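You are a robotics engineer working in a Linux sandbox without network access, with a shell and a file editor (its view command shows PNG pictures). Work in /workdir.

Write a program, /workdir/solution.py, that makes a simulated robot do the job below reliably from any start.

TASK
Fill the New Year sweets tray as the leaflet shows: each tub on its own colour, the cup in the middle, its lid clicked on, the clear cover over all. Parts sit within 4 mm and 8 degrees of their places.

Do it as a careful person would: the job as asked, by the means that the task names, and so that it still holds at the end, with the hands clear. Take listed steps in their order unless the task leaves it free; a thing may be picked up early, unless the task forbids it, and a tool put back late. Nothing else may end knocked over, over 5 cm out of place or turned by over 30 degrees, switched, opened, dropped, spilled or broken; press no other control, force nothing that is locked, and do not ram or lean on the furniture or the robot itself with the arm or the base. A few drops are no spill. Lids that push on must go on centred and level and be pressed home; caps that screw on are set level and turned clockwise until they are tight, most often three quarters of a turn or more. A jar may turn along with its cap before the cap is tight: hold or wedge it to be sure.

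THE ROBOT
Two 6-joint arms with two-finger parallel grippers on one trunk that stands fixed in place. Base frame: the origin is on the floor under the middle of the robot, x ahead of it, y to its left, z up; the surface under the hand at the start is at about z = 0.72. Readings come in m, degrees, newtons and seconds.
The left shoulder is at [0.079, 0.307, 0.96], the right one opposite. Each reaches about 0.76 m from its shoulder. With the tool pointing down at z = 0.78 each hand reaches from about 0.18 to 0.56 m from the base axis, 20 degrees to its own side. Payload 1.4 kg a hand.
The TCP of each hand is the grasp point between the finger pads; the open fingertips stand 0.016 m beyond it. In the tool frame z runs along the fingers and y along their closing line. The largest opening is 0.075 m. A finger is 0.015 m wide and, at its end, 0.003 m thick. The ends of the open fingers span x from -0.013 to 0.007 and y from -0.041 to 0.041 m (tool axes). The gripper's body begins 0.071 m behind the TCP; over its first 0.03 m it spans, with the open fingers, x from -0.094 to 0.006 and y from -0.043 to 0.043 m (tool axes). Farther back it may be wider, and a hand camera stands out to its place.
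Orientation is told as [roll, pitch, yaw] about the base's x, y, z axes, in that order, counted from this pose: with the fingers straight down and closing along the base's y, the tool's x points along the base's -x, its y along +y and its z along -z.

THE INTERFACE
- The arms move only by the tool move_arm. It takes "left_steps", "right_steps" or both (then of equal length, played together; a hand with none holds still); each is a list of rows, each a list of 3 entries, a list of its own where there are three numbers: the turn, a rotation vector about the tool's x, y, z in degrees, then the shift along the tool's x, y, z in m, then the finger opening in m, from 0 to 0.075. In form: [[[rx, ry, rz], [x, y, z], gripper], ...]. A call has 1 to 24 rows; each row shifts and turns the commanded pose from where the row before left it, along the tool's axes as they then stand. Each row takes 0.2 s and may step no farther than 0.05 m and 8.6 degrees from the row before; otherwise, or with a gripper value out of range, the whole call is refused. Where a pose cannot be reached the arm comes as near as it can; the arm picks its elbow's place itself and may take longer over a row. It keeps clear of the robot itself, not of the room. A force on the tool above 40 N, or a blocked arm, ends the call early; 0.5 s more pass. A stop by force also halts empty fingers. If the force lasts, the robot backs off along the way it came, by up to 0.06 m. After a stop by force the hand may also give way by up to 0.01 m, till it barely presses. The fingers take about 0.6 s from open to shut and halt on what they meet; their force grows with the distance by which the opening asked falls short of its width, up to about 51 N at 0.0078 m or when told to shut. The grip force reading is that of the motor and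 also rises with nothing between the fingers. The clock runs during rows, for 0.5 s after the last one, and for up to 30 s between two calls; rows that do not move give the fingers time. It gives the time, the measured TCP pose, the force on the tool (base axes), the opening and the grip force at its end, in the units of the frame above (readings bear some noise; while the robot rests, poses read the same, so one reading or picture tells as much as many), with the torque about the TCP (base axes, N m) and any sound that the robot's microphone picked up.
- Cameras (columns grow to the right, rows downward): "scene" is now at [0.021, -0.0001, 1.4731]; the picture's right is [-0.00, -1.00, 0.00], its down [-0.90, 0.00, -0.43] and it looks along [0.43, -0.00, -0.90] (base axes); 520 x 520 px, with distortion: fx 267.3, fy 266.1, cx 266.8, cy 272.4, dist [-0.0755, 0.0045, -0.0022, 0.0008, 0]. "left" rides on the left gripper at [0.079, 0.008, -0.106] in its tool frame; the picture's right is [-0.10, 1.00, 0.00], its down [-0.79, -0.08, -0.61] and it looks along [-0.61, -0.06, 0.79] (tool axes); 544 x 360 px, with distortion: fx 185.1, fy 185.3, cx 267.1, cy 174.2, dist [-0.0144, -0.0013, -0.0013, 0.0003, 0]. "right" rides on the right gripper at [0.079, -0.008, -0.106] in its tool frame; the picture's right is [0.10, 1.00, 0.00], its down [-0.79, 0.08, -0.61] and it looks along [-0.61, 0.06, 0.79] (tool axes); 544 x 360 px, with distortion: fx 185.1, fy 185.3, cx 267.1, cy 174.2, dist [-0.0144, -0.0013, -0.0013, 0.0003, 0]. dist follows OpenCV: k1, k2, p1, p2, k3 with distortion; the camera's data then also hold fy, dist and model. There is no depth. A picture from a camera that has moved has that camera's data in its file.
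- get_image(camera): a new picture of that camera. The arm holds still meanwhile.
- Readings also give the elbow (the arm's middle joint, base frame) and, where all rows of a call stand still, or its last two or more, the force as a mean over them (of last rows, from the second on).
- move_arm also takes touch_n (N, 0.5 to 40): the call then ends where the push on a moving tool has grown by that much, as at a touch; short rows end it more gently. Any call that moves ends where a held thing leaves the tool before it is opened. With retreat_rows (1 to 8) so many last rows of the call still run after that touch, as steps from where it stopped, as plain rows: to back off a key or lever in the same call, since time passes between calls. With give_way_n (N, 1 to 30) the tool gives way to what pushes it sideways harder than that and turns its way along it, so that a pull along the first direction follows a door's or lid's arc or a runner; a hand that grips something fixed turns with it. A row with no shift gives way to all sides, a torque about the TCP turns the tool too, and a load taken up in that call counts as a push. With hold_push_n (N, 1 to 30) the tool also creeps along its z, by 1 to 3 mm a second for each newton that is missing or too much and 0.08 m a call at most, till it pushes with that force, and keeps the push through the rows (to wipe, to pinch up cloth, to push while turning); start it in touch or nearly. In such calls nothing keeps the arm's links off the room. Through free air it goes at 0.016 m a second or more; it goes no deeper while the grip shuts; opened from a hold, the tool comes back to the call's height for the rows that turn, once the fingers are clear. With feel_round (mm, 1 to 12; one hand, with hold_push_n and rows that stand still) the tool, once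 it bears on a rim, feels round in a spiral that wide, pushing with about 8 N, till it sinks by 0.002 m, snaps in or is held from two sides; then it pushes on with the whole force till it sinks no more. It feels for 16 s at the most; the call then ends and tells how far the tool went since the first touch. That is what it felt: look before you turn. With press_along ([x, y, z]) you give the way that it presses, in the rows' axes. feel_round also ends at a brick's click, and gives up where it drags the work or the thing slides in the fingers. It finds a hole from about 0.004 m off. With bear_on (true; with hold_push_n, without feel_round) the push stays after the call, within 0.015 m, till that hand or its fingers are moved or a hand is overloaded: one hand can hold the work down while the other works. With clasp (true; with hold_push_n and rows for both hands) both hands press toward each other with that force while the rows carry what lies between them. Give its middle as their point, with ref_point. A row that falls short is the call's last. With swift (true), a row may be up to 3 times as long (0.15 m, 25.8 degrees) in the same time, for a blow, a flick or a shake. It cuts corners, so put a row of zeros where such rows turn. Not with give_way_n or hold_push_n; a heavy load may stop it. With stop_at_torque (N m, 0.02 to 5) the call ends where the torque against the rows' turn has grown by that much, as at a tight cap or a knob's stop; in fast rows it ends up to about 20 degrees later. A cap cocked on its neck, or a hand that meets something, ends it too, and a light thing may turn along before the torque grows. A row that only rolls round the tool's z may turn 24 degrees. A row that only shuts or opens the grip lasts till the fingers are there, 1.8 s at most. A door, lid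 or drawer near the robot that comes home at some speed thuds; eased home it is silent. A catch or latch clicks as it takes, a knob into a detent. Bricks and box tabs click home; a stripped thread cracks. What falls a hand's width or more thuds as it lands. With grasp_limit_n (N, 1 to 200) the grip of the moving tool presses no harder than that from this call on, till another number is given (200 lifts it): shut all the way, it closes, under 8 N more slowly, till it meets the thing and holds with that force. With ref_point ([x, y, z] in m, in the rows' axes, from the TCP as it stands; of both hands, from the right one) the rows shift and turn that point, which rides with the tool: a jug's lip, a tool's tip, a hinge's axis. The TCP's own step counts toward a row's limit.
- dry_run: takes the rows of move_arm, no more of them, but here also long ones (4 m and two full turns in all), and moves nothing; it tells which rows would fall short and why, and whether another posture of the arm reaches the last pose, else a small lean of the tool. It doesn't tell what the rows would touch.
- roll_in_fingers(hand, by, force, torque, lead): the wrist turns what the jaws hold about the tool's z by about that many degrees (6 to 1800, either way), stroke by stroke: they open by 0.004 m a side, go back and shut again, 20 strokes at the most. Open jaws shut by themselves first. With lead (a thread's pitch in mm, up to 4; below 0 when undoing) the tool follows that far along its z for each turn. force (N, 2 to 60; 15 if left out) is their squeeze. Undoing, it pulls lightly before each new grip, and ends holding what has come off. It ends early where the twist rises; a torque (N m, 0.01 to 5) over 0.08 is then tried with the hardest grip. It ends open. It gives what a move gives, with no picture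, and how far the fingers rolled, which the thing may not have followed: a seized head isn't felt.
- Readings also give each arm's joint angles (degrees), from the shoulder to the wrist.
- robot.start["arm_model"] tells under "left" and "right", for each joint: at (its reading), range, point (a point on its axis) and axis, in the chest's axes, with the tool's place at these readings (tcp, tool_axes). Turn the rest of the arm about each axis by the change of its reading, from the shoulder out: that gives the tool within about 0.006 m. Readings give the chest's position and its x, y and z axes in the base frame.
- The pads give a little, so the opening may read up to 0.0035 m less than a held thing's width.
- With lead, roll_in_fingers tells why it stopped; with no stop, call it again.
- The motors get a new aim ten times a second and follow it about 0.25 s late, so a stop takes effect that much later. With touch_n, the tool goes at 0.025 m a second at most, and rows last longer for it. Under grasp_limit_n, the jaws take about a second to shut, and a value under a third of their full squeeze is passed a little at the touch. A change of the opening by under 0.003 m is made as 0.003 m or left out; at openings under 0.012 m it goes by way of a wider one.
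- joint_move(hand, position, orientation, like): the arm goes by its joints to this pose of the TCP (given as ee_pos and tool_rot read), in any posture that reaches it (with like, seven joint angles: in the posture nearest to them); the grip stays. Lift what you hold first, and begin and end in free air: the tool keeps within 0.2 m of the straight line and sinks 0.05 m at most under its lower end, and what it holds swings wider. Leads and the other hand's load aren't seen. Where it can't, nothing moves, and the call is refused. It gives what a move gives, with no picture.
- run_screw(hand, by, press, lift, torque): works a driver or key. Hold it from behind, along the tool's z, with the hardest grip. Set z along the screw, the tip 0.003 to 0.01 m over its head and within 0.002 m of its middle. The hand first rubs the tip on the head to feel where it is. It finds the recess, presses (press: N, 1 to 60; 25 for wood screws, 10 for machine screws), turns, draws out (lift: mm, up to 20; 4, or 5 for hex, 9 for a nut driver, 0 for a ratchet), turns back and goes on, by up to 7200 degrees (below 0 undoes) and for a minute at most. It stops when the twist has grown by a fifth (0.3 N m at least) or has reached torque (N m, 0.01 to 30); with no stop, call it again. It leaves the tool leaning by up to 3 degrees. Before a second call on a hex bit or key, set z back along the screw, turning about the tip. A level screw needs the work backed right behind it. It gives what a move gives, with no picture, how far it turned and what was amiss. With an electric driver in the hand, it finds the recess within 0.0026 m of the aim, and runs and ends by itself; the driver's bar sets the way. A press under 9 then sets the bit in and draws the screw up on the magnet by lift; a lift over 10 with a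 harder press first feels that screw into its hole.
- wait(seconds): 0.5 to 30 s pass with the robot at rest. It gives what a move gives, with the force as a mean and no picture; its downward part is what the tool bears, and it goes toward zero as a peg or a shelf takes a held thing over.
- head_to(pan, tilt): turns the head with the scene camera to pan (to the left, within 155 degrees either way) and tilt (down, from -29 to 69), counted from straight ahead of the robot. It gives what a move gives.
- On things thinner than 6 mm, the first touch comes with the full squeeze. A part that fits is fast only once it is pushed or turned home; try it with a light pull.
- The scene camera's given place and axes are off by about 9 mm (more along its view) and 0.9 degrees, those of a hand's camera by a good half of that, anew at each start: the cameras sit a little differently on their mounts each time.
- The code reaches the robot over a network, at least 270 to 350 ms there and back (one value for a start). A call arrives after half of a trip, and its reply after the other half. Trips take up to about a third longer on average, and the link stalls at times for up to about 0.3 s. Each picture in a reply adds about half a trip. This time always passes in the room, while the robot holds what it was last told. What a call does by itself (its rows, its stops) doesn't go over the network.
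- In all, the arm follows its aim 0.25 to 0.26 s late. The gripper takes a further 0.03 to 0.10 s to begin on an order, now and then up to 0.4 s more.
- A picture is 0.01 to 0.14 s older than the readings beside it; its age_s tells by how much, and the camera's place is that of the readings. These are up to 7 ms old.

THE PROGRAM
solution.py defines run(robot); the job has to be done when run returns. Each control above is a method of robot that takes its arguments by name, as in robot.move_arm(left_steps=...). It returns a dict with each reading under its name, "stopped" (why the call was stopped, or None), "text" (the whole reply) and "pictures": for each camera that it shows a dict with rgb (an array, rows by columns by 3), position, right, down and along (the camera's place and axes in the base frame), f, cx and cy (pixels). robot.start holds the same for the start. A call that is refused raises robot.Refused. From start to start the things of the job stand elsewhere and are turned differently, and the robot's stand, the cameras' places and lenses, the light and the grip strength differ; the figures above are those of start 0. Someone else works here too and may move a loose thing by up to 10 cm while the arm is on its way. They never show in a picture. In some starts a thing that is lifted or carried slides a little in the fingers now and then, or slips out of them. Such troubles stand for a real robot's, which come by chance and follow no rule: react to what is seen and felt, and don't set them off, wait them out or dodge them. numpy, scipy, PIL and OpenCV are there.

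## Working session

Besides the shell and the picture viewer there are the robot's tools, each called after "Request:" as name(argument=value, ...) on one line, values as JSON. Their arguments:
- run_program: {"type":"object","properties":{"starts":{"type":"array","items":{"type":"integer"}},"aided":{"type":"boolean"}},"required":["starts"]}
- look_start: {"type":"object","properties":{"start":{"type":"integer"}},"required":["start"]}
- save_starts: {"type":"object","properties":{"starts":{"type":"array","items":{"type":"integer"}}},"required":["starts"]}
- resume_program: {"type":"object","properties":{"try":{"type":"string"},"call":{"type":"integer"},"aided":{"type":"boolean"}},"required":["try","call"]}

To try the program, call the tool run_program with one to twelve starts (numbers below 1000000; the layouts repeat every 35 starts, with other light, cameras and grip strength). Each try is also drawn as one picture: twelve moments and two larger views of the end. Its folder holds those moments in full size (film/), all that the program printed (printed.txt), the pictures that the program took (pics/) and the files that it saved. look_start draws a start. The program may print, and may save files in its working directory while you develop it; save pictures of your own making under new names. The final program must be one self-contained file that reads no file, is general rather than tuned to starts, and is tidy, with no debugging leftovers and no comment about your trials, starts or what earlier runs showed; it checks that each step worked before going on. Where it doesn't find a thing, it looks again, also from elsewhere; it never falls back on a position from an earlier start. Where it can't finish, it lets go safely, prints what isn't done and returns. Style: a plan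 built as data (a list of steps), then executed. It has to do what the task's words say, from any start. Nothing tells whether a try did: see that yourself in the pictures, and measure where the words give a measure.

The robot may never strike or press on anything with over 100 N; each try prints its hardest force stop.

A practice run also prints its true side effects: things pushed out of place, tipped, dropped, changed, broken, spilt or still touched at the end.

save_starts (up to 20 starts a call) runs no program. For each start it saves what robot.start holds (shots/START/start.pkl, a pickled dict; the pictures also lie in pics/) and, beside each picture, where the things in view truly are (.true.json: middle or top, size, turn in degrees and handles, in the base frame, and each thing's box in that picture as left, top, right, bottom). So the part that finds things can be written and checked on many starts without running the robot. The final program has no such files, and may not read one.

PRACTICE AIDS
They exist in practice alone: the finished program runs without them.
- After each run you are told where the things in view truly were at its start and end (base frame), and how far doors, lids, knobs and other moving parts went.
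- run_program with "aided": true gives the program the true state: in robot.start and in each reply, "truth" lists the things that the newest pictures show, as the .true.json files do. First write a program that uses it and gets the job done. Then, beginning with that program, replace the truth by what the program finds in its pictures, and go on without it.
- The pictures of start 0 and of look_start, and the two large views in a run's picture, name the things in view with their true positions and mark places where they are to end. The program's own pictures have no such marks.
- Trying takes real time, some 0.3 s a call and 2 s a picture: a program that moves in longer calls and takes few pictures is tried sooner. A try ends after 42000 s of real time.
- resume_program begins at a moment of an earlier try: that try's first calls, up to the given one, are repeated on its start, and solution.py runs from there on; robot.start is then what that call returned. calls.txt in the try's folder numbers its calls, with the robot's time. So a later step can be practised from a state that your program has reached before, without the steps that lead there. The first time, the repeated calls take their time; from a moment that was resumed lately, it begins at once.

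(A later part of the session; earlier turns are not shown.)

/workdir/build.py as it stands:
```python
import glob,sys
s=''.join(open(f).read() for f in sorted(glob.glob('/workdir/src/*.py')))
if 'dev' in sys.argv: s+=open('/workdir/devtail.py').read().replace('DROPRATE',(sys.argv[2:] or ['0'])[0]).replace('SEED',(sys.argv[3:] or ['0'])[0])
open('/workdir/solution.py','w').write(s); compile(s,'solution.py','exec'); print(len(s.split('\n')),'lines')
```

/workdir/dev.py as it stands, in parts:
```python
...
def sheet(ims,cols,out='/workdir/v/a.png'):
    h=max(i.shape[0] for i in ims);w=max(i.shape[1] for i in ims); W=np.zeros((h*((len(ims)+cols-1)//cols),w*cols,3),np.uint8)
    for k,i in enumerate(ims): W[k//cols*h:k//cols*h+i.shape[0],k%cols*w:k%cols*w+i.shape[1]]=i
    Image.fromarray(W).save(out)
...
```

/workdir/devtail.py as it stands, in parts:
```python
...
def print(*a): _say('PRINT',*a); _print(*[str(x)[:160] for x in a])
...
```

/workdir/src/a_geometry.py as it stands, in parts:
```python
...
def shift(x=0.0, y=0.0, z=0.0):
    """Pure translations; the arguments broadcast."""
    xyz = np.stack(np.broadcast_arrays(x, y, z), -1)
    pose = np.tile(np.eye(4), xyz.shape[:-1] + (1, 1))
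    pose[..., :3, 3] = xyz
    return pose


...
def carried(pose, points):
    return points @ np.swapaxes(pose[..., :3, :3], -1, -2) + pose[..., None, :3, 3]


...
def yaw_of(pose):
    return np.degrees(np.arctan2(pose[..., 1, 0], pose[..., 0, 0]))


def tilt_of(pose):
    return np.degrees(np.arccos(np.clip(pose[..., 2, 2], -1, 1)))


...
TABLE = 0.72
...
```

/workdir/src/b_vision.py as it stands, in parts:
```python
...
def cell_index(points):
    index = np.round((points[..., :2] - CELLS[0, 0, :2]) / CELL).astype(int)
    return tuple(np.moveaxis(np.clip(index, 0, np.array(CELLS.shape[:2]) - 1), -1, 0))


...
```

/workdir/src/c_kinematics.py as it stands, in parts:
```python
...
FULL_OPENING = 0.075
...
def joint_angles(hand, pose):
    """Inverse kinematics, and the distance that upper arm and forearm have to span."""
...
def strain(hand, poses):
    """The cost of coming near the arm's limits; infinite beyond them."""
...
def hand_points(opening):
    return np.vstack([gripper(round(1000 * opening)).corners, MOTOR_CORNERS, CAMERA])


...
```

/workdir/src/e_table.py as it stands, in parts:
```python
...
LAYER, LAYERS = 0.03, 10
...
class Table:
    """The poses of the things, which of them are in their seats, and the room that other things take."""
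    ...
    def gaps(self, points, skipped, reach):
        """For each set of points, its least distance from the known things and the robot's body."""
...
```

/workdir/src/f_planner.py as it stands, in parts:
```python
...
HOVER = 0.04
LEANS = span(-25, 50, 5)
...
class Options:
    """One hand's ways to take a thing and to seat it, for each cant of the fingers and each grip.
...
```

```bash
cd /workdir && cat src/e_table.py src/f_planner.py
```

```text
# ---------------------------------------------------------------- what is on the table

LAYER, LAYERS = 0.03, 10
PLATFORM_FRONT, PLATFORM_TOP, SHOULDER_RADIUS = 0.168, 0.858, 0.065
SPOT_TINTS = {"green tub": (-0.16, -0.68, 0.04), "pink tub": (0.18, 0.02, 0.47), "orange tub": (0.35, -0.77, 0.08),
              "white tub": (0.04, -0.05, 0.55), "brown tub": (0.45, -0.33, -0.3), "yellow tub": (0.1, -0.63, 0.3)}


class Table:
    """The poses of the things, which of them are in their seats, and the room that other things take."""

    def __init__(self):
        self.poses, self.last = {}, {}  # where the things are, and where they were last
        self.seated, self.rejected = set(), set()  # those in their seats, and those that have to be set anew
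        self.directions = {}
        self.room = np.ones((LAYERS + 1,) + CELLS.shape[:2])

    def parts(self, *skipped):
        return [(SHAPES[name], pose) for name, pose in self.poses.items() if name not in skipped]

    def blockers(self, *skipped):
        return solids_of(self.parts(*skipped))

    def blockers_of(self, name):
        """All that may hide the thing; what a lid or cover is to fit round does not."""
        return self.blockers(name, {"lid": "cup", "cover": "tray"}.get(name))

    def forget(self, name):
        self.poses.pop(name, None)
        self.seated.discard(name)

    def seat(self, name):
        """The pose in which the thing is to end."""
        if name == "lid":
            return self.poses["cup"] @ shift(z=LID_SEAT)
        floor = self.poses["tray"] @ shift(z=TRAY_FLOOR)
        return floor @ turn("z", self.directions[name]) @ shift(SEAT_DISTANCE) if name in TUBS else floor

    def filled_tray(self):
        """The tray and what sits in it as one body, in the tray's frame."""
        into_tray = inverse(self.poses["tray"])
        return Assembly([(SHAPES[name], into_tray @ self.poses[name]) for name in ["tray", *sorted(self.seated)]])

    def put(self, name, pose):
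        """Note a thing's pose; what sits in the tray moves with it."""
        if name == "tray" and name in self.poses:
            motion = pose @ inverse(self.poses[name])
            self.poses.update({rider: motion @ self.poses[rider] for rider in self.seated})
        self.poses[name] = pose
        self.last.update(self.poses)

    def note_if_seated(self, name):
        """Count a thing as seated if it has been seen close enough to its seat; it then stands level there."""
        if name in self.rejected or (name == "lid" and "cup" not in self.seated):
            return
        off = inverse(self.seat(name)) @ self.poses[name]
        height, tilt = {"lid": (0.008, 8), "cover": (0.0035, 2.5)}.get(name, (0.0035, 5))
        if norm(off[:2, 3]) < 0.004 and off[2, 3] < height and tilt_of(off) < tilt and (
                name not in TUBS or abs(yaw_of(off)) < 7):
            self.put(name, self.seat(name) @ upright(off, 0))
            self.seated.add(name)

    def is_at_tray(self, pose):
        return norm(pose[:2, 3] - self.poses["tray"][:2, 3]) < TRAY.radius + 0.015

    def is_on_mat(self, pose):
        return pose[2, 3] < TABLE + 0.009 and tilt_of(pose) < 5 and not self.is_at_tray(pose)

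    def footprints(self, name):
        """The cells on which the thing's middle cannot be, since a known thing stands there."""
        return np.any([norm(CELLS[..., :2] - pose[:2, 3], axis=-1) < 0.55 * (shape.radius + SHAPES[name].radius)
                       for shape, pose in self.parts(name)], 0)

    def read_spots(self, view):
        """Give each tub the compartment that shows its colour, as a spot or as the tub itself."""
        spots, tops = (np.median(view.tints(carried(self.poses["tray"], SPOTS[:, None] + disc(0.007, z))), 1)
                       for z in (0, TUB.height))
        costs = np.array([norm(((tops - THINGS[name][1]) if name in self.seated else (spots - SPOT_TINTS[name]))
                               * [1, 0.8, 0.5], axis=1) for name in TUBS])
        tubs, places = linear_sum_assignment(costs)
        if np.median(costs[tubs, places]) > 0.3:
            raise Trouble("the colours in the tray cannot be told")
        self.directions = {TUBS[tub]: 30.0 + 60 * place for tub, place in zip(tubs, places)}

    def map_clutter(self, view):
        """Layer by layer, the signed distance from all that may stand where the view shows no mat."""
        bare = view.mat[0]
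        known = ~unhidden(view.eye, CELLS, [planes @ inverse(pose) for shape, pose in self.parts()
                                            for planes in shape.planes])
        taken = ndimage.binary_opening(~bare & ~ndimage.binary_dilation(known, iterations=2), iterations=3)
        for layer in range(LAYERS):
            rays = CELLS + layer * LAYER * UP - view.eye
            taken &= ~bare[cell_index(view.eye + rays * (TABLE - view.eye[2]) / rays[..., 2:])]
            self.room[layer] = CELL * (ndimage.distance_transform_edt(~taken) - ndimage.distance_transform_edt(taken))

    def gaps(self, points, skipped, reach):
        """For each set of points, its least distance from the known things and the robot's body."""
        gaps = np.minimum(np.maximum(points[..., 0] - PLATFORM_FRONT, points[..., 2] - PLATFORM_TOP),
                          norm((np.abs(points) - shoulder("left"))[..., :2], axis=-1) - SHOULDER_RADIUS)
        for shape, pose in self.parts(*skipped):
            near = ((np.abs(points[..., :2] - pose[:2, 3]) < shape.radius + reach).all(-1)
                    & (points[..., 2] < pose[2, 3] + shape.height + reach))
            local = carried(inverse(pose), points[near])
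            for planes in shape.planes:
                gaps[near] = np.minimum(gaps[near], (local @ planes[:, :3].T + planes[:, 3]).max(-1))
        return gaps.min(-1)

    def crowding(self, points, skipped=(), margin=0.008):
        """The cost of each set of points: high where it meets a known thing, mild in the clutter."""
        gaps = self.gaps(points, skipped, margin)
        layers = np.clip((points[..., 2] - TABLE - margin) // LAYER, 0, LAYERS).astype(int)
        room = self.room[(layers, *cell_index(points))].min(-1)
        return (4 * np.clip(1 - gaps / margin, 0, 3) ** 2 + BLOCKED * ((gaps < 0) | (points[..., 2].min(-1) < TABLE))
                + np.clip((margin + 0.01 - room) / 0.004, 0, 25))


# ---------------------------------------------------------------- planning

BLOCKED, DETOUR = 100.0, 7.0  # the costs of a collision and of one more move
HOVER = 0.04
LEANS = span(-25, 50, 5)


@dataclass
class Move:
    """Take the thing, as it stands at start, with the tool at pick, and bring it to end."""
    kind: str  # "seat", "lift aside", "drag aside" or "way out"
    name: str
    hand: str
    start: np.ndarray
    pick: np.ndarray
    grip: np.ndarray  # the tool in the frame of the held thing
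    end: np.ndarray  # in the frame of the seat, or of the base for a move aside
    cost: float


@cache
def grips(shape):
    """Tool poses in the thing's frame and their costs."""
    depth = min(shape.height - shape.hold, 0.012)
    flips = [0] if shape.is_round else [0, 180]
    poses = [standing(0, 0, shape.hold, flip) @ fingers_at(lean, depth) for flip in flips for lean in LEANS]
    return np.array(poses), np.tile(((LEANS - 8) / 22) ** 2 + (np.maximum(LEANS - 30, 0) / 8) ** 2, len(flips))


def spins(shape):
    """The turns that leave the thing looking the same."""
    return turn("z", span(0, 345, 15) if shape.is_round else [0.0])


def tipped(angles, height):
    """Tilts across the closing line about a point at that height."""
    return shift(z=height) @ turn("y", angles) @ shift(z=-height)


def tool_costs(table, hand, tools, opening, skipped=()):
    """The cost of coming down to each of these tool poses from above."""
    costs = np.maximum(strain(hand, tools), strain(hand, shift(z=HOVER) @ tools))
    reachable = np.isfinite(costs)
    costs[reachable] += table.crowding(carried(tools[reachable], hand_points(opening)), skipped)
    return costs


def loose_opening(shape):
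    """How far the fingers open to let the thing go."""
    return shape.width + (0.005 if shape is CUP else 0.009)


def free_stands(table, name):
    """Poses on the bare mat, well apart from each other and from everything else, to put a thing aside."""
    shape = SHAPES[name]
    places = lattice(span(0.26, 0.5, 0.02), span(-0.3, 0.36, 0.02), [TABLE])
    room = np.minimum(table.gaps(places[:, None] + 0.005 * UP, [name], 0.2), table.room[(0, *cell_index(places))])
    chosen = []
    while room.max() > shape.radius + 0.012 and len(chosen) < 10:
        chosen.append(places[(np.minimum(room, shape.radius + 0.05) - 0.05 * norm(places - [0.36, 0, TABLE], axis=1)
                              ).argmax()])
        room[norm(places - chosen[-1], axis=1) < 0.07] = 0
    yaws = [0.0] if shape.is_round else span(0, 340, 20)
    return np.array([standing(*place, yaw) for place in chosen for yaw in yaws]).reshape(-1, 4, 4)


class Options:
    """One hand's ways to take a thing and to seat it, for each cant of the fingers and each grip.

    Canted fingers reach farther but hold a tub badly, so beyond a slight cant they only drag it.
    """

    def __init__(self, table, arm, name, bungled):
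        self.table, self.hand, self.name, self.shape = table, arm.hand, name, SHAPES[name]
        shape, (level_grips, self.comfort) = self.shape, grips(self.shape)
        cants = np.array([0.0] if shape.is_round else [0, -7, 7, -13, 13, -18, 18, -24, 24])
        is_steep = np.abs(cants) > 7
        self.grips = (shift(z=-0.0015 * is_steep) @ tipped(cants, shape.hold))[:, None] @ level_grips
        self.carry_costs = np.where(is_steep, np.inf, (cants / 5) ** 2)[:, None]
        self.starts = table.poses[name] @ spins(shape)
        self.picks = self.starts[:, None, None] @ self.grips
        self.pick_costs = (tool_costs(table, arm.hand, self.picks, FULL_OPENING, [name]) + self.comfort
                           + (cants[:, None] / 7) ** 2 + 0.01 * angle_between(self.picks, arm.pose)
                           + 2 * norm(self.starts[0, :3, 3] - arm.pose[:3, 3]))
        for pose in bungled:
            self.pick_costs += 3 * (angle_between(self.picks, pose) < 25) * is_near(pose, self.starts[0], 0.06, 360)
        tilts = np.array([0.0] if shape.is_round else [0, -4, 4, -8, 8, -12, 12])
        raised = shift(0.001 * (shape is TUB), 0, shape.width / 2 * np.sin(np.radians(np.abs(tilts))))
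        self.ends = spins(shape) @ raised @ tipped(tilts, 0.006)
        tools = table.seat(name) @ self.ends[:, None, None] @ self.grips
        self.seat_costs = (tool_costs(table, arm.hand, tools, loose_opening(shape), [name])
                           + np.abs(tilts[:, None, None]) / 2)

    def stand_costs(self, stands):
        """For each stand, turn of the thing and grip, the cost of the tool being there."""
        tools = stands[:, None, None] @ spins(self.shape)[:, None] @ self.grips[0]
        return tool_costs(self.table, self.hand, tools, FULL_OPENING, [self.name])

    def best(self, kind, ends, end_costs):
        """The cheapest move to one of these ends, whose costs are given by end, cant and grip."""
        totals = self.pick_costs.min(0) + end_costs + (0 if kind == "drag aside" else self.carry_costs)
        end, cant, grip = np.unravel_index(totals.argmin(), totals.shape)
        spin = self.pick_costs[:, cant, grip].argmin()
        return Move(kind, self.name, self.hand, self.starts[spin], self.picks[spin, cant, grip],
                    self.grips[cant, grip], ends[end], totals.min())


def onward_costs(options, there, limit):
    """For each stand, the cost of seating the thing from it, if that is under the limit, or else of taking it up."""
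    return DETOUR + np.min([(costs.min(1) + option.comfort + np.minimum(option.seat_costs[:, 0].min(0), limit)).min(1)
                            for option, costs in zip(options, there)], 0)


def lifts_aside(table, options, name, away_from=None):
    """Each hand's best move to a free stand: to seat the thing from there, or to clear the way to another."""
    stands = free_stands(table, name)
    if away_from is not None:
        stands = stands[norm(stands[:, :3, 3] - away_from[:3, 3], axis=1) > SHAPES[name].radius + 0.17]
    if not len(stands):
        return []
    there = [option.stand_costs(stands) for option in options]
    onward = onward_costs(options, there, np.inf if away_from is None else 10)
    ends = (stands[:, None] @ spins(SHAPES[name])).reshape(-1, 4, 4)
    return [option.best("lift aside", ends, (costs + onward[:, None, None]).reshape(len(ends), 1, -1))
            for option, costs in zip(options, there)]


def drags_aside(table, options, name):
    """Each hand's best way to draw a tub over the mat to where it can be taken up."""
    steps = lattice(span(-0.12, 0.06, 0.02), span(-0.08, 0.08, 0.02), span(-40, 40, 20))
    dx, dy, yaw = np.multiply.outer(steps.T, span(0.25, 1, 0.25))
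    ways = shift(dx, dy) @ table.poses[name] @ turn("z", yaw)
    costs = table.crowding(carried(ways, wedge("", 0, 0.015).points), [name]).max(1)
    costs += 15 * norm(steps[:, :2], axis=1) + (steps[:, 2] / 30) ** 2
    ways, costs = ways[costs < 20], costs[costs < 20]
    if not len(ways):
        return []
    regrip = DETOUR + 3 + min((option.seat_costs[:, 0] + option.comfort).min() for option in options)
    costs += onward_costs(options, [option.stand_costs(ways[:, -1]) for option in options], regrip)
    moves = []
    for option in options:
        handy = option.pick_costs[0] < option.pick_costs.min() + 3
        along = np.full((len(ways), *handy.shape), np.inf)
        along[:, handy] = tool_costs(table, option.hand, ways[:, 1::2, None] @ option.grips[handy], FULL_OPENING,
                                     [name]).mean(1)
        moves.append(option.best("drag aside", ways[:, -1], along / 2 + costs[:, None, None]))
    return moves


def cheapest(moves):
    return min(moves, key=lambda move: move.cost)


def next_move(table, arms, name, bungled):
    """The move that brings the thing to its seat, or on its way, or clears a neighbour out of the way."""
    options = [Options(table, arm, name, bungled) for arm in arms]
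    move = cheapest([option.best("seat", option.ends, option.seat_costs) for option in options])
    if move.cost > DETOUR + 3:
        move = cheapest([move] + lifts_aside(table, options, name))
    if move.cost > DETOUR + 8 and name in TUBS and table.is_on_mat(table.poses[name]):
        move = cheapest([move] + drags_aside(table, options, name))
    here = table.poses[name]
    apart = {other: norm(pose[:3, 3] - here[:3, 3]) - SHAPES[other].radius for other, pose in table.poses.items()
             if other not in {name, "tray", *table.seated}}
    for other in sorted(apart, key=apart.get):
        if move.cost >= BLOCKED / 2 and apart[other] < 0.1:
            options = [Options(table, arm, other, bungled) for arm in arms]
            move = cheapest([move] + lifts_aside(table, options, other, away_from=here))
    if move.cost >= BLOCKED:
        raise Trouble(f"no hand can bring the {name} to its place")
    return move


def way_out(table, move, tool):
    """The move that sets a held thing down on the handiest free stand."""
    ends = (free_stands(table, move.name)[:, None] @ spins(SHAPES[move.name])).reshape(-1, 4, 4)
    ends = np.concatenate([ends, move.start[None]])
    tools = ends @ move.grip
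    costs = (tool_costs(table, move.hand, tools, FULL_OPENING, [move.name]) + 0.01 * angle_between(tools, tool)
             + 5 * norm(tools[:, :3, 3] - tool[:3, 3], axis=1) + tilt_of(ends))
    return replace(move, kind="way out", end=ends[costs.argmin()])


def press_pose(table, arms):
    """The arm and the pose in which its shut fingertips touch the middle of the lid."""
    top = shift(*table.poses["lid"][:3, 3]) @ shift(z=LID.height)
    tools = top @ spins(LID)[:, None] @ np.array([fingers_at(lean, 0.002) for lean in LEANS])
    costs = np.array([tool_costs(table, arm.hand, tools, 0.0, ["lid"]) + (LEANS / 15) ** 2
                      + 0.01 * angle_between(tools, arm.pose) + 2 * norm(top[:3, 3] - arm.pose[:3, 3])
                      for arm in arms])
    if costs.min() >= BLOCKED:
        raise Trouble("no hand reaches the lid")
    which, spin, lean = np.unravel_index(costs.argmin(), costs.shape)
    return arms[which], tools[spin, lean]


def attitude(hand, pose):
    """Roll, pitch and yaw of the tool, the yaw counted the way that the wrist has to turn."""
    yaw, pitch, roll = Rotation.from_matrix((pose @ DOWN)[:3, :3]).as_euler("ZYX", degrees=True)
    joints = joint_angles(hand, pose)[0]
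    wound = joints[0] - joints[5]
    return np.array([roll, pitch, wound + wrapped(yaw - wound)])


def routes(table, hand, start, end, points):
    """Ways across from above start to above end, the best first: low, straight and with room for these points."""
    first, last = attitude(hand, start), attitude(hand, end)
    count = int(max(norm(end[:3, 3] - start[:3, 3]) / 0.022, norm(last - first) / 6)) + 3
    share = np.linspace(0, 1, count)[:, None]
    roll, pitch, yaw = (first + share * (last - first)).T
    tools = turn("z", yaw) @ turn("y", pitch) @ turn("x", roll) @ DOWN
    inward = unit((shoulder(hand) - (start + end)[:3, 3] / 2) * [1, 1, 0])
    lowest, ways = min(start[2, 3], end[2, 3]), []
    for lift, bow in product((0, 0.012, 0.025, 0.04, 0.06, 0.09, 0.13), (-0.12, -0.07, -0.03, 0, 0.02, 0.05, 0.1)):
        a, b = (np.maximum(pose[:3, 3], [-1, -1, lowest + lift]) for pose in (start, end))
        way = shift(*(a + share * (b - a) + bow * np.sin(np.pi * share) * inward).T) @ tools
        costs = np.minimum(strain(hand, way), 60) / 2 + table.crowding(carried(way, points), margin=0.016)
        ways.append((costs.max() / 2 + costs.mean() + 20 * lift + 8 * abs(bow), way))
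    return [way for _, way in sorted(ways, key=lambda entry: entry[0])]


def viewpoints(table, hand, place, distances):
    """Tool poses from which the hand's camera sees the place, and their costs."""
    yaw, lean, cant, distance = lattice(span(-135, 135, 15), span(-15, 30, 15), (-20, 0, 20), distances).T
    tools = shift(*place) @ turn("z", yaw) @ turn("y", -lean) @ turn("x", cant) @ DOWN @ shift(0.015, 0, -distance)
    return tools, strain(hand, tools) + table.crowding(carried(tools, hand_points(FULL_OPENING)), margin=0.04)


def lookout(table, arms, place, bungled):
    """The arm and the pose for a look down on the place."""
    choices = []
    for arm in arms:
        tools, costs = viewpoints(table, arm.hand, place, [0.08, 0.12])
        costs += (tilt_of(tools @ DOWN) / 15) ** 2 + 0.01 * angle_between(tools, arm.pose) + 20 * tools[:, 2, 3]
        costs += sum(3 * (angle_between(tools, pose) < 40) * is_near(pose, shift(*place), 0.15, 360) for pose in bungled)
        choices.append((costs.min() + 2 * norm(place - arm.pose[:3, 3]), arm, tools[costs.argmin()]))
    return min(choices, key=lambda choice: choice[0])[1:]


def calibration_poses(table, hand, count=6):
    """Reachable tool poses that look at the tray, as unlike each other as may be."""
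    tools, costs = viewpoints(table, hand, table.poses["tray"][:3, 3], [0.125, 0.18])
    tools = tools[costs <= np.sort(costs)[4 * count] + 1]
    joints = joint_angles(hand, tools)[0] * [3, 2, 1, 2, 2, 1]
    chosen = [norm(joints - joints.mean(0), axis=1).argmin()]
    while len(chosen) < count:
        chosen.append(norm(joints[:, None] - joints[chosen], axis=2).min(1).argmax())
    return tools[[chosen[0], *sorted(chosen[1:], key=lambda index: joints[index, 5])]]
```

```bash
cd /workdir && cat src/g_job.py
```

```text
# ---------------------------------------------------------------- the job

LOOKOUTS = lattice([0.3, 0.48], [-0.1, 0.1, -0.3, 0.3])


class Job:
    """The steps of the plan, and the skills of which they are made."""

    def __init__(self, robot):
        self.robot = robot
        self.arms = {hand: Arm(robot, hand) for hand in SIDE}
        self.table = Table()
        self.head_error = shift()
        self.is_calibrated = False
        self.held = None  # the move under way, from the grip to the release
        self.bungled = []  # tool poses of looks and picks that have led nowhere
        self.doubts = defaultdict(float)  # for each thing and cell, how often a closer look has not shown it there
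        robot.head_to(pan=0, tilt=62)

    def is_done(self, action, name):
        has_clicked = any(arm.has_heard_snap for arm in self.arms.values())
        return {"calibrate": self.is_calibrated, "place": name in self.table.seated,
                "click": has_clicked and name in self.table.seated}[action]

    # getting about

    def travel(self, arm, pose):
        """Up if need be, across and down to the pose, with the other arm out of the way."""
        for other in self.arms.values():
            if other is not arm and pose is not arm.home:
                self.park(other)
        points = hand_points(max(arm.opening, 0))
        if self.held and self.held.hand == arm.hand:
            points = np.vstack([points, carried(inverse(self.held.grip), SHAPES[self.held.name].corners)])
        ways = routes(self.table, arm.hand, arm.pose, pose, points)
        way = next(filter(arm.can_follow, ways[:10]), ways[0])
        arm.settle(way[0], 0.004)
        if not arm.follow(way[1:]) and not is_near(arm.pose, way[-1], 0.04, 20):
            raise Trouble(f"the {arm.hand} hand is stuck on its way")
        arm.settle(way[-1], 0.004)
        if arm.settle(pose, 0.002) > 0.02:
            raise Trouble(f"the {arm.hand} hand does not get where it should")

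    def park(self, arm):
        if not is_near(arm.pose, arm.home, 0.05, 15):
            self.travel(arm, arm.home)

    # looking from the head

    def overview(self):
        view = View(self.robot.get_image(camera="scene")["pictures"]["scene"])
        view.pose = view.pose @ self.head_error
        return view

    def survey(self):
        """With the arms parked, check where everything is."""
        for arm in self.arms.values():
            self.park(arm)
        table, view = self.table, self.overview()
        self.track_tray(view)
        missed = [name for name in list(THINGS)[1:] if self.is_calibrated and not self.is_still_there(view, name)]
        for name in set(missed) - table.seated:
            table.forget(name)
        for name in sorted(missed, key=lambda name: name in table.seated):
            handicaps = table.footprints(name) + 0.15 * (self.doubts[name] + (name in table.seated))
            pose = discover(view, name, table.blockers(name, "tray"), handicaps)
            if pose is not None:
                table.forget(name)
                table.put(name, pose)
        table.map_clutter(view)

    def track_tray(self, view):
        table = self.table
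        if "tray" in table.poses:
            tray, blockers = table.filled_tray(), table.blockers("tray", *table.seated)
            pose = search(view, tray, table.poses["tray"], 0.012, 0.002, blockers=blockers)
            if scores(view, tray, pose[None], blockers)[0] > 0.35:
                return
        pose, places = discover(view, "tray"), list(LOOKOUTS)
        while pose is None and places:
            pose = discover(self.look_for("tray", places.pop()), "tray")
        if pose is None:
            raise Trouble("the tray is nowhere to be seen")
        table.put("tray", pose)
        table.read_spots(view)
        table.poses.update({name: table.seat(name) for name in THINGS if name in table.seated})

    def is_still_there(self, view, name):
        table, shape = self.table, SHAPES[name]
        if name not in table.poses:
            return False
        if name in table.seated:
            face = carried(table.poses[name], shape.face)
            covered = "cover" in table.seated - {name} or not view.shows(face, table.blockers(name)).any()
            return covered or tint_errors(name, np.median(view.tints(face), 0)) < 1.5
        blockers = table.blockers(name, "tray")
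        pose = search(view, shape, table.poses[name], 0.01, 0.002, blockers=blockers)
        return merit(view, name, pose, blockers) > shape.least_merit

    # looking from a hand

    def look_for(self, name, place):
        top = np.array([*place, TABLE + max(SHAPES[name].height, 0.04)])
        arm, tool = lookout(self.table, self.arms.values(), top, self.bungled)
        self.bungled.append(tool)
        self.travel(arm, tool)
        return arm.look()

    def seek(self, name):
        """Look with the hands for a thing that does not stand plainly on the mat, first where it was last."""
        known = [self.table.last[each][:2, 3] for each in (name, "tray") if each in self.table.last]
        if not any(self.inspect(self.look_for(name, place), name) for place in [*known, *LOOKOUTS]):
            self.doubts.pop(name, None)
            raise Trouble(f"the {name} is nowhere to be seen")

    def inspect(self, view, name):
        """Find a thing in this view, where it was last or else anywhere. Returns whether it has been found."""
        table = self.table
        at_tray = name in table.last and table.is_at_tray(table.last[name]) and view.shows(
            carried(table.poses["tray"], TRAY.face)).mean() > 0.3
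        if at_tray:
            self.measure_tray(view)
        is_found = name in table.last and self.measure(view, name, table.last[name])
        if not is_found:
            table.forget(name)
            handicaps = 2 * np.maximum(norm((CELLS - view.tool[:3, 3])[..., :2], axis=-1) - 0.1, 0)
            pose = discover(view, name, table.blockers_of(name), handicaps, heights=(0, 0.02, 0.04))
            is_found = pose is not None and self.measure(view, name, pose)
        if is_found and at_tray:
            table.note_if_seated(name)
        return is_found

    def measure(self, view, name, guess):
        """Refine the pose of a thing that is about at this guess. Returns whether the view shows it there."""
        table, shape = self.table, SHAPES[name]
        on_mat, blockers = table.is_on_mat(guess), table.blockers_of(name)
        pose = search(view, shape, upright(guess, TABLE) if on_mat else guess, 0.012, 0.002,
                      [0] if shape.is_round else (-8, 0, 8), [0] if on_mat else (0, 0.004, 0.008, 0.012), blockers)
        pose, agreement = fit(view, shape, pose, UPRIGHT if on_mat else ANYHOW, blockers)
        if agreement > shape.least_agreement:
            table.put(name, pose)
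        return agreement > shape.least_agreement

    def measure_tray(self, view, blockers=()):
        table = self.table
        tray, blockers = table.filled_tray(), [*blockers, *table.blockers("tray", *table.seated)]
        for reach, step, yaws in ((0.012, 0.002, (-3, 0, 3)), (0.036, 0.003, span(-9, 9, 3))):
            pose = search(view, tray, upright(table.poses["tray"], TABLE), reach, step, yaws, blockers=blockers)
            pose, agreement = fit(view, tray, pose, (0.005, 0.005, 0.002, 0.5, 0.5, 3), blockers)
            if agreement > 0.45:
                return table.put("tray", pose)
        raise Trouble("the tray is not where it was")

    def measure_grip(self, view):
        """See how the thing sits between the pads: it may have slid or swung, but that is less likely."""
        move, shape = self.held, SHAPES[self.held.name]
        squeeze = min(self.arms[move.hand].opening / shape.width, 1) if shape is TUB else 1
        squeezed = Assembly([(shape, np.diag([squeeze, 1, 1, 1]))])
        y, z, swing = lattice(span(-0.012, 0.012, 0.001), span(-0.009, 0.005, 0.001), span(-8, 8, 4)).T
        poses = view.tool @ inverse(move.grip) @ shift(0, y, z + shape.hold) @ turn("x", swing) @ shift(z=-shape.hold)
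        oddness = np.minimum(norm([y / 0.0025, z / 0.001, swing / 2], axis=0), 4)
        pose = poses[np.argmax(scores(view, squeezed, poses, slack=0.3) - 0.05 * oddness)]
        pose, agreement = fit(view, squeezed, pose, HELD, reaches=(2, 2))
        if agreement < 0.35:
            raise Trouble(f"the {move.name} does not sit well in the fingers")
        move.grip = inverse(pose) @ view.tool
        return pose

    # handling

    def aim(self, name):
        """Hover over the thing to be moved and look, until the look confirms the plan. Returns the move, if any."""
        table, arms = self.table, self.arms.values()
        move = next_move(table, arms, name, self.bungled)
        for _ in range(4):
            arm, planned = self.arms[move.hand], move
            self.bungled.append(move.pick)
            self.travel(arm, shift(z=HOVER) @ move.pick)
            view = arm.look()
            if not self.inspect(view, move.name):
                self.doubts[move.name] += norm(CELLS - move.start[:3, 3], axis=-1) < 0.03
                raise Trouble(f"the {move.name} is not where it was seen")
            self.bungled.pop()
            if name in table.seated:
                return None
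            for other in sorted(table.poses.keys() - table.seated - {"tray", move.name}):
                pose = table.poses[other]
                if is_near(pose, move.pick, 0.16, 360) and view.shows(carried(pose, SHAPES[other].face)).all():
                    self.measure(view, other, pose)
            move = next_move(table, arms, name, self.bungled)
            if (move.name, move.hand) == (planned.name, planned.hand) and is_near(move.pick, planned.pick, 0.015, 25):
                return move
        raise Trouble(f"the {name} is seen in a new place at each look")

    def pick_up(self, move):
        arm, shape = self.arms[move.hand], SHAPES[move.name]
        arm.settle(shift(z=HOVER) @ move.pick)
        if arm.sink(move.pick) > 0.004:
            raise Trouble(f"the fingers do not get down beside the {move.name}")
        arm.grip(0, shape.force)
        if not arm.holds(shape):
            raise Trouble(f"the grip has missed the {move.name}")
        self.table.forget(move.name)
        self.table.rejected.discard(move.name)
        grip = move.grip @ inverse(move.pick) @ arm.pose
        self.held = replace(move, grip=shift(move.grip[0, 3] - grip[0, 3]) @ grip)  # the pads have centred it

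    def bring_aside(self):
        move, arm = self.held, self.arms[self.held.hand]
        if move.kind == "drag aside":
            arm.follow([move.end @ move.grip], stride=0.012)
        else:
            arm.rise(0.025)
            self.travel(arm, shift(z=0.03) @ move.end @ move.grip)
        self.put_down()

    def put_down(self):
        """Lower the held thing until it stands, and let it go."""
        arm, grip = self.arms[self.held.hand], self.held.grip
        pose = upright(arm.pose @ inverse(grip), TABLE)
        arm.sink(shift(z=-0.002) @ pose @ grip, push=0.01)
        self.release(pose, FULL_OPENING)

    def bring_to_seat(self):
        """Carry the held thing over its seat, line it up by eye, lower it and let it go."""
        table, move = self.table, self.held
        arm, shape = self.arms[move.hand], SHAPES[move.name]
        highest = max(table.poses[name][2, 3] + SHAPES[name].height for name in ["tray", *table.seated])
        height = max(0.03, highest + 0.012 - table.seat(move.name)[2, 3])
        arm.rise(0.025)
        self.travel(arm, shift(z=height) @ table.seat(move.name) @ move.end @ move.grip)
        view = arm.look()
        self.measure_tray(view, solids_of([(shape, self.measure_grip(view))]))
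        target = table.seat(move.name) @ move.end @ move.grip
        arm.settle(shift(z=height) @ target, 0.002, passes=2)
        if arm.sink(target) > 0.015:
            raise Trouble(f"the {move.name} does not go down into its place")
        self.release(table.seat(move.name), loose_opening(shape))

    def release(self, pose, opening):
        move, self.held = self.held, None
        arm = self.arms[move.hand]
        self.table.put(move.name, pose)
        arm.grip(opening)
        arm.rise(HOVER)
        arm.grip(FULL_OPENING)

    def let_go(self):
        """After trouble: put down what is still held, open the hands and lift them clear."""
        if self.held:
            move, arm = self.held, self.arms[self.held.hand]
            arm.wait()
            if not arm.holds(SHAPES[move.name]):
                self.table.last[move.name], self.held = upright(arm.pose @ inverse(move.grip), TABLE), None
            elif move.kind in ("drag aside", "way out"):
                self.put_down()
            else:
                self.held = way_out(self.table, move, arm.pose)
                self.bring_aside()
        for arm in self.arms.values():
            if arm.opening > 0.01:
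                arm.grip(arm.opening + 0.01)
            if arm.pose[2, 3] < TABLE + 0.1:
                arm.rise(HOVER)
            arm.grip(FULL_OPENING)

    # the steps

    def calibrate(self, name):
        """Find the errors of both arms and all cameras from views of the empty tray."""
        table, arms, rough = self.table, list(self.arms.values()), self.table.poses[name]
        for arm in arms:
            arm.sightings = []
        for arm in arms:
            views = []
            for tool in calibration_poses(table, arm.hand):
                self.travel(arm, tool)
                views.append(view := arm.look())
                reach, step = (0.024, 0.004) if arm.sightings else (0.06, 0.006)
                pose = search(view, TRAY, table.poses[name], reach, step, (-5, 0, 5), (-2 * step, 0, 2 * step))
                pose, _ = fit(view, TRAY, pose, (0.01, 0.01, 0.01, 3, 3, 5), reaches=(8, 6, 4))
                pose, agreement = fit(view, TRAY, pose, (0.01, 0.01, 0.01, 3, 3, 5), reaches=(3, 2, 2))
                if agreement > 0.6:
                    arm.sightings.append((joint_angles(arm.hand, view.reading)[0], inverse(view.pose) @ pose))
                    table.poses[name], _ = solve_errors(arms, upright(rough, TABLE))
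            if len(arm.sightings) < 4:
                raise Trouble(f"the {arm.hand} camera does not show the tray clearly")
            arm.find_fingers(views)
            table.poses[name], worst = solve_errors(arms, upright(rough, TABLE))
            if worst > 8:
                raise Trouble("the tray has moved during the calibration")
            self.park(arm)
        view = self.overview()
        seen = search(view, TRAY, table.poses[name], 0.048, 0.004, (-2, 2))
        seen, agreement = fit(view, TRAY, seen, (0.01, 0.01, 0.012, 0.7, 0.7, 1.5))
        if agreement < 0.5:
            raise Trouble("the head does not show the tray clearly")
        self.head_error = self.head_error @ inverse(view.pose) @ table.poses[name] @ inverse(seen) @ view.pose
        self.is_calibrated = True

    def place(self, name):
        """Make the next move that brings the thing to its seat, and look whether it is there."""
        table = self.table
        if name not in table.poses or not table.is_on_mat(table.poses[name]):
            self.seek(name)
        move = None if name in table.seated else self.aim(name)
        if move is None:
            return
        self.bungled.append(move.pick)
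        self.pick_up(move)
        if move.kind == "seat":
            self.bring_to_seat()
        else:
            self.bring_aside()
        if not self.inspect(self.arms[move.hand].look(), move.name):
            raise Trouble(f"the {move.name} is not where it was set down")
        if move.kind == "seat" and name not in table.seated:
            raise Trouble(f"the {name} does not sit right")
        self.bungled.pop()

    def click(self, name):
        """Press the lid home with the shut fingertips."""
        arm, tool = press_pose(self.table, list(self.arms.values()))
        arm.grip(0)
        self.travel(arm, shift(z=0.03) @ tool)
        arm.sink(shift(z=0.002) @ tool)
        with suppress(Trouble):  # a stop by force only ends the press
            for _ in range(12):
                if not arm.has_heard_snap:
                    arm.follow([shift(z=arm.pose[2, 3] - tool[2, 3] - 0.006) @ tool])
        arm.settle(shift(z=HOVER) @ tool, passes=6)
        arm.grip(FULL_OPENING)
        if not arm.has_heard_snap:
            self.table.seated.remove(name)
            self.table.rejected.add(name)
            raise Trouble("the lid has not clicked on")


PLAN = [("calibrate", "tray"),
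        *[("place", tub) for tub in TUBS],
        ("place", "cup"),
        ("place", "lid"),
        ("click", "lid"),
        ("place", "cover")]
PATIENCE = 12


def run(robot):
    job, attempts, step = Job(robot), Counter(), PLAN[0]
    while step and attempts[step] < PATIENCE + 2:
        try:
            job.let_go()
            job.survey()
            step = next((step for step in PLAN if not job.is_done(*step)), None)
            if step and attempts[step] >= PATIENCE:
                break
            if step:
                getattr(job, step[0])(step[1])
        except (Trouble, robot.Refused) as trouble:
            print(f"{' '.join(step)}: {trouble}")
        attempts[step] += 1
    for step in PLAN:
        if not job.is_done(*step):
            print("not done:", *step)
```

```bash
cd /workdir && ls && cat lg.sh rp.sh rst.py t14.py t12.py t24.py && ls tries 2>/dev/null | tail; ./lg.sh 015.16 380 470 | cut -c1-220 | head -60
```

```text
__pycache__
ba.py
ba2.pkl
ba2.py
ba3.py
build.py
cal1.py
cal2.pkl
cal2.py
cal3.py
cal4.py
cal5.py
cams1.pkl
dev.py
devtail.py
ed.py
exp007.py
exp012.py
exp013.py
exp16.py
exp16t.py
explib.py
feas.py
head.pkl
held.pkl
hit.pkl
kin.py
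lg.sh
mkhead.py
mont.py
mt1.pkl
pics
r29.pkl
r33.pkl
rep.py
rp.sh
rst.py
runs
scene_truth.pkl
shots
solution.py
src
start0
summ.py
t1.py
t10.py
t11.py
t12.py
t13.py
t14.py
t15.py
t16.py
t17.py
t18.py
t19.py
t2.py
t20.py
t21.py
t22.py
t23.py
t24.py
t25.py
t26.py
t27.py
t28.py
t29.py
t3.py
t30.py
t31.py
t32.py
t33.py
t34.py
t35.py
t36.py
t37.py
t38.py
t39.py
t4.py
t40.py
t41.py
t42.py
t43.py
t44.py
t45.py
t46.py
t47.py
t5.py
t6.py
t7.py
t8.py
t9.py
v
vis0.py
#!/bin/bash
# lg.sh RUN FROM TO : compact log between call numbers
awk -v a=${2:-0} -v b=${3:-99999} '{n=substr($1,2)+0; if(substr($0,1,1)=="["&&n>=a&&n<=b) print}' runs/${1/./_start}/log.txt | grep -v 'cal ag\|every row\|settle 0.001' | sed "s/ true \[.*\] [-0-9.]* / /; s/ true \[.*//; s/pick \[.*//; s/, /,/g; s/hand out of reach,approached as far as the arm can/OOR/" | cut -c1-${W:-140}
#!/bin/bash
cd /workdir; printf '%s\n' "$@" | sed 's/\./_start/' | OMP_NUM_THREADS=1 xargs -P2 -n1 timeout 550 python rep.py
"""replay RUN.S up to call N and pickle the table/arm state -> state.pkl"""
from rep import *
def upto(run,n):
    run=run.replace('.','_start'); G={}; exec(compile(open(f'/workdir/runs/{run}/solution.py').read(),'sol','exec'),G); R=Replay(run,n)
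    with contextlib.redirect_stdout(io.StringIO()):
        try: G['run'](R)
        except Stop: pass
    j=G['_J'][-1]
    return dict(table=dict(j.table.__dict__),arms={h:a.pose for h,a in j.arms.items()},bungled=j.bungled,held=j.held and dict(j.held.__dict__))
if __name__=='__main__': pickle.dump(upto(sys.argv[1],int(sys.argv[2])),open(f'/workdir/v/state_{sys.argv[1]}_{sys.argv[2]}.pkl','wb'))
from dev import *
import sys,functools
@functools.cache
def states(run): return pickle.load(open('runs/'+run.replace('.','_start')+'/states.pkl','rb'))
def vw(e):
    v=View(e['pic']); v.pose=e['pose']; v.tool=e['tool']; v.blockers=e['blockers']; return v
def show(e,k=2,tag=''):
    v=vw(e)
    if e['kind']=='measure_grip': it=[(SHAPES[e['held'][0]],e['tool']@inverse(e['grip']))]
    elif e['kind']=='measure': it=[(SHAPES[e['arg']],e['after'][e['arg']])]
    else:
        T=Table(); T.poses=e['after']; T.seated=e['seated']; it=[(T.filled_tray(),T.poses['tray'])]
    im=overlay(v,it,k,crop=190); cv2.putText(im,f"{tag} {e['i']} {e['kind'][7:]} {e['arg'] or ''} {e['ag']}",(3,14),0,.5,(255,255,0)); return im
if __name__=='__main__':
    ims=[]
    for a in sys.argv[1:]:
        run,i,*w=a.split(':'); E=[e for e in states(run) if e['i']==int(i) and (e['kind']=='measure_tray')==(w==['t'])]
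        ims.append(show(E[0],1.5 if E[0]['arg']=='cover' else 2.5,run[4:]))
    sheet(ims,4)
from dev import *
from kin import truth
from multiprocessing import Pool
import time,sys,types
DIR={'green tub':30,'yellow tub':90,'brown tub':150,'white tub':-150,'orange tub':-90,'pink tub':-30}
def desc(m):
    g=m.grip; lean=np.degrees(np.arctan2(-g[2,0],-g[2,2])); c=np.degrees(np.arcsin(m.pick[2,1]))
    return f"{m.name[:2]}{dict(s='',l='*',d='~')[m.kind[0]]}:{m.hand[0]}{lean:.0f}{f'c{c:.0f}' if abs(c)>1 else ''}{f't{tilt_of(m.end):.0f}' if tilt_of(m.end)>1 else ''}({m.cost:.0f})"+(str(np.round(difference(m.end,m.start)[[0,1,5]]*[100,100,1]).astype(int).tolist()).replace(' ','') if m.kind[0]=='d' else '')
def one(s):
    T=Table(); tr=truth(s); T.poses=true_poses(tr.values() if isinstance(tr,dict) else tr); T.directions=DIR
    T.room[:]=np.minimum(T.poses['tray'][0,3]+0.14-CELLS[...,0],1); T.room[-1]=1
    arms=[types.SimpleNamespace(hand=h,pose=standing(0.17,0.47*SIDE[h],0.93,50*SIDE[h])@DOWN) for h in SIDE]; o=[]; t0=time.time()
    for n in TUBS+['cup','lid','cover']:
        for k in range(4):
            try: m=next_move(T,arms,n,[])
            except Trouble as e: o.append('FAIL '+n); break
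            o.append(desc(m)); T.poses[m.name]=m.end if m.kind!='seat' else T.seat(n)
            if m.kind=='seat': break
        T.poses[n]=T.seat(n); T.seated.add(n)
    return f'{s} '+' '.join(o)+f' {time.time()-t0:.0f}s'
for l in Pool(2).map(one,[int(a) for a in sys.argv[1:]] or range(35)): print(l)
import pickle,sys,glob,numpy as np
for a in sys.argv[1:]:
  for d in sorted(glob.glob('runs/'+(a.replace('.','_start') if '.' in a else a+'_*'))):
    st,log=pickle.load(open(d+'/log.pkl','rb')); last={}; o=[]
    for i,(n,k,r) in enumerate(log):
        if n!='get_image': continue
        T=r.get('truth') or []; names=[t['name'] for t in T]
        for t in T:
            nm=t['name']
            if names.count(nm)>1 or 'glass' in nm or (('tub' in nm or 'melon' in nm or 'gold cup' in nm or 'cover' in nm)): continue
            if nm in last:
                j,c=last[nm]; dd=np.linalg.norm(np.array(t['centre'])-c)
                if dd>.0035: o.append(f"{nm.split()[0]}[{j+1}-{i+1}]{dd*1e3:.0f}")
            last[nm]=(i,np.array(t['centre']))
    if o: print(d[5:],*o)
[385]  grip 0.8 err [-1.4,-7.2,2.4] yaw -0.5 tilt 1.1/1 slid [0.1,-1.2,0.7,0.7,0.1,0.1]
[385]  tray 0.88 err [-1.0,-9.5,3.3] yaw -1.6 tilt 0.4/0
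[399]    settle 0.0005 8 [0.6,0.2,0.9,-0.1,-0.1,0.1]
[405]    sink [1.0,-0.9,0.9,-0.0,-0.0,0.0] [-0.8,-0.1,2.4]
[410]  tray 0.93 err [-1.9,-10.8,2.5] yaw -1.9 tilt 0.2/0
[410]  measure white tub True 0.98 err [-2.8,-9.6,1.5] yaw -0.9 tilt 0.2/0 off [0.0,-0.4,-0.2,0.0,0.0,-0.0]
[415] == survey t None cpu 92 seated 4 missing []
[415] PRINT place brown tub: no hand can bring the brown tub to its place
[416] == survey t None cpu 94 seated 4 missing []
[416] PRINT place brown tub: no hand can bring the brown tub to its place
[417] == survey t None cpu 96 seated 4 missing []
[417] PRINT place brown tub: no hand can bring the brown tub to its place
[418] == survey t None cpu 98 seated 4 missing []
[418] PRINT place brown tub: no hand can bring the brown tub to its place
[419] == survey t None cpu 100 seated 4 missing []
[419] PRINT place brown tub: no hand can bring the brown tub to its place
[420] == survey t None cpu 101 seated 4 missing []
[420] PRINT place brown tub: no hand can bring the brown tub to its place
[421] == survey t None cpu 103 seated 4 missing []
[421] PRINT place brown tub: no hand can bring the brown tub to its place
[422] == survey t None cpu 105 seated 4 missing []
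[422] PRINT place brown tub: no hand can bring the brown tub to its place
[423] == survey t None cpu 107 seated 4 missing []
[423] PRINT place brown tub: no hand can bring the brown tub to its place
[424] == survey t None cpu 109 seated 4 missing []
[424] PRINT place brown tub: no hand can bring the brown tub to its place
[425] == survey t None cpu 110 seated 4 missing []
[425] PRINT place brown tub: no hand can bring the brown tub to its place
[426] == survey t None cpu 112 seated 4 missing []
[426] PRINT place brown tub: no hand can bring the brown tub to its place
[427] == survey t None cpu 114 seated 4 missing []
[427] PRINT not done: place brown tub
[427] PRINT not done: place yellow tub
[427] PRINT not done: place cup
[427] PRINT not done: place lid
[427] PRINT not done: click lid
[427] PRINT not done: place cover
```

```bash
cd /workdir && python build.py dev && cat dev.py | head -40 && cat > t50.py <<'E'
from dev import *
import sys,types
st=pickle.load(open('v/state_015.16_416.pkl','rb')); T=Table(); T.__dict__.update(st['table'])
arms=[types.SimpleNamespace(hand=h,pose=p) for h,p in st['arms'].items()]
for n,p in T.poses.items(): print(n,p[:3,3].round(3),round(yaw_of(p)),round(tilt_of(p),1))
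name='brown tub'
for a in arms:
    o=Options(T,a,name,st['bungled'])
    print(a.hand,'pick',o.pick_costs[0].min(1).round(1),'seat',o.seat_costs[:,0].min().round(1))
    s=np.maximum(strain(a.hand,o.picks),strain(a.hand,shift(z=HOVER)@o.picks))
    print(' strain',s[0].min(1).round(1), 'stretch',joint_angles(a.hand,o.picks)[1][0].min(1).round(3))
E
OMP_NUM_THREADS=1 python t50.py; ls runs/015_start16 | head; ls runs/015_start16/pics | tail -3
```

```text
1639 lines
import glob, json, pickle
for f in sorted(glob.glob('/workdir/src/*.py')): exec(compile(open(f).read(),f,'exec'))
from PIL import Image
NAMES={'pumpkin seed tub':'green tub','coconut ribbon tub':'pink tub','candied kumquat tub':'orange tub','lotus seed tub':'white tub','candied tamarind tub':'brown tub','candied ginger tub':'yellow tub','melon seed cup':'cup','gold cup lid':'lid','clear tray cover':'cover','lacquer sweets tray':'tray'}
def shape_of(n): return {'cup':CUP,'lid':LID,'cover':COVER,'tray':TRAY}.get(n,TUB)
def true_poses(things):
    return {NAMES[t['name']]:standing(t['centre'][0],t['centre'][1],t['centre'][2]-shape_of(NAMES[t['name']]).height/2,t['yaw']+(90 if 'lacq' in t['name'] else 0)) for t in things if t['name'] in NAMES}
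def overlay(view,items,k=3,blockers=(),crop=None):
    im=cv2.resize(view.picture['rgb'],None,fx=k,fy=k,interpolation=cv2.INTER_CUBIC); al=[]
    for shape,pose in items:
        for e in shape.edges(carried(inverse(pose),view.eye[None])[0]):
            P=carried(pose,e.points); s=view.shows(P,blockers)
            for u,ok in zip(view.pixels(P),s):
                if np.abs(u).max()<2000: cv2.circle(im,tuple(int(a) for a in np.round((u+.5)*k-.5)),1,(0,255,255) if ok else (255,0,255),-1); al.append(u)
    if crop:
        c=(np.clip(np.min(al,0),0,None)+np.clip(np.max(al,0),None,im.shape[1::-1]))/2*k; im=np.array(Image.fromarray(im).crop((int(c[0])-crop,int(c[1])-crop,int(c[0])+crop,int(c[1])+crop)))
    return im
def sheet(ims,cols,out='/workdir/v/a.png'):
    h=max(i.shape[0] for i in ims);w=max(i.shape[1] for i in ims); W=np.zeros((h*((len(ims)+cols-1)//cols),w*cols,3),np.uint8)
    for k,i in enumerate(ims): W[k//cols*h:k//cols*h+i.shape[0],k%cols*w:k%cols*w+i.shape[1]]=i
    Image.fromarray(W).save(out)
np.set_printoptions(suppress=True,linewidth=200)
tray [0.562 0.108 0.722] -1 0.2
brown tub [ 0.654 -0.056  0.718] 6 0.2
yellow tub [ 0.66  -0.168  0.72 ] -178 0.1
cup [0.403 0.248 0.72 ] -8 0.1
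lid [0.645 0.238 0.72 ] 0 0.1
cover [0.565 0.363 0.72 ] -4 0.2
green tub [0.614 0.137 0.729] 29 0.2
pink tub [0.613 0.078 0.729] -30 0.2
orange tub [0.561 0.049 0.729] -91 0.2
white tub [0.509 0.079 0.729] -151 0.2
left pick [  inf   inf   inf   inf   inf   inf   inf 141.3   inf] seat 0.1
 strain [inf inf inf inf inf inf inf 2.8 inf] stretch [0.579 0.556 0.602 0.538 0.622 0.523 0.639 0.507 0.66 ]
right pick [  inf   inf   inf   inf   inf   inf   inf 119.2   inf] seat 0.8
 strain [inf inf inf inf inf inf inf 0.9 inf] stretch [0.59  0.562 0.618 0.538 0.642 0.519 0.662 0.496 0.685]
calls.txt
film
film.png
log.pkl
log.txt
pics
printed.txt
solution.py
467_scene.png
468_scene.json
468_scene.png
```

```bash
cd /workdir && cat >> t50.py <<'E'
a=arms[1]; o=Options(T,a,name,st['bungled'])
i=7
for g in np.argsort(o.pick_costs[0,i])[:6]:
    p=o.picks[0,i,g]; pts=carried(p,hand_points(FULL_OPENING))
    layers = np.clip((pts[..., 2] - TABLE - .008) // LAYER, 0, LAYERS).astype(int)
    print(g,LEANS[g%16],o.pick_costs[0,i,g].round(1),'gap',T.gaps(pts,[name],.05).round(4),'minz',pts[:,2].min().round(4),'room',T.room[(layers,*cell_index(pts))].min().round(3),{n:T.gaps(pts,[k for k in T.poses if k!=n],.05).round(3) for n in ('tray','yellow tub','pink tub','orange tub')})
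im=np.array(Image.open('runs/015_start16/pics/468_scene.png').convert('RGB'))
im=cv2.resize(im,None,fx=2,fy=2,interpolation=cv2.INTER_CUBIC)
R=(T.room[0]<0)[::-1,::-1].astype(np.uint8)*200
sheet([im[100:800],cv2.resize(np.dstack([R]*3),None,fx=2,fy=2)],2)
E
OMP_NUM_THREADS=1 python t50.py | tail -6
```

```text
20 -5.0 119.2 gap 0.0416 minz 0.7186 room 0.011 {'tray': np.float64(0.376), 'yellow tub': np.float64(0.042), 'pink tub': np.float64(0.376), 'orange tub': np.float64(0.376)}
19 -10.0 119.3 gap 0.0374 minz 0.7186 room 0.009 {'tray': np.float64(0.378), 'yellow tub': np.float64(0.037), 'pink tub': np.float64(0.378), 'orange tub': np.float64(0.378)}
18 -15.0 120.5 gap 0.0332 minz 0.7185 room 0.004 {'tray': np.float64(0.095), 'yellow tub': np.float64(0.033), 'pink tub': np.float64(0.38), 'orange tub': np.float64(0.38)}
11 30.0 120.8 gap 0.0174 minz 0.7187 room 0.004 {'tray': np.float64(0.086), 'yellow tub': np.float64(0.017), 'pink tub': np.float64(0.36), 'orange tub': np.float64(0.36)}
10 25.0 121.3 gap 0.0278 minz 0.7187 room 0.004 {'tray': np.float64(0.084), 'yellow tub': np.float64(0.028), 'pink tub': np.float64(0.077), 'orange tub': np.float64(0.049)}
9 20.0 121.3 gap 0.0377 minz 0.7187 room 0.008 {'tray': np.float64(0.051), 'yellow tub': np.float64(0.038), 'pink tub': np.float64(0.072), 'orange tub': np.float64(0.044)}
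```

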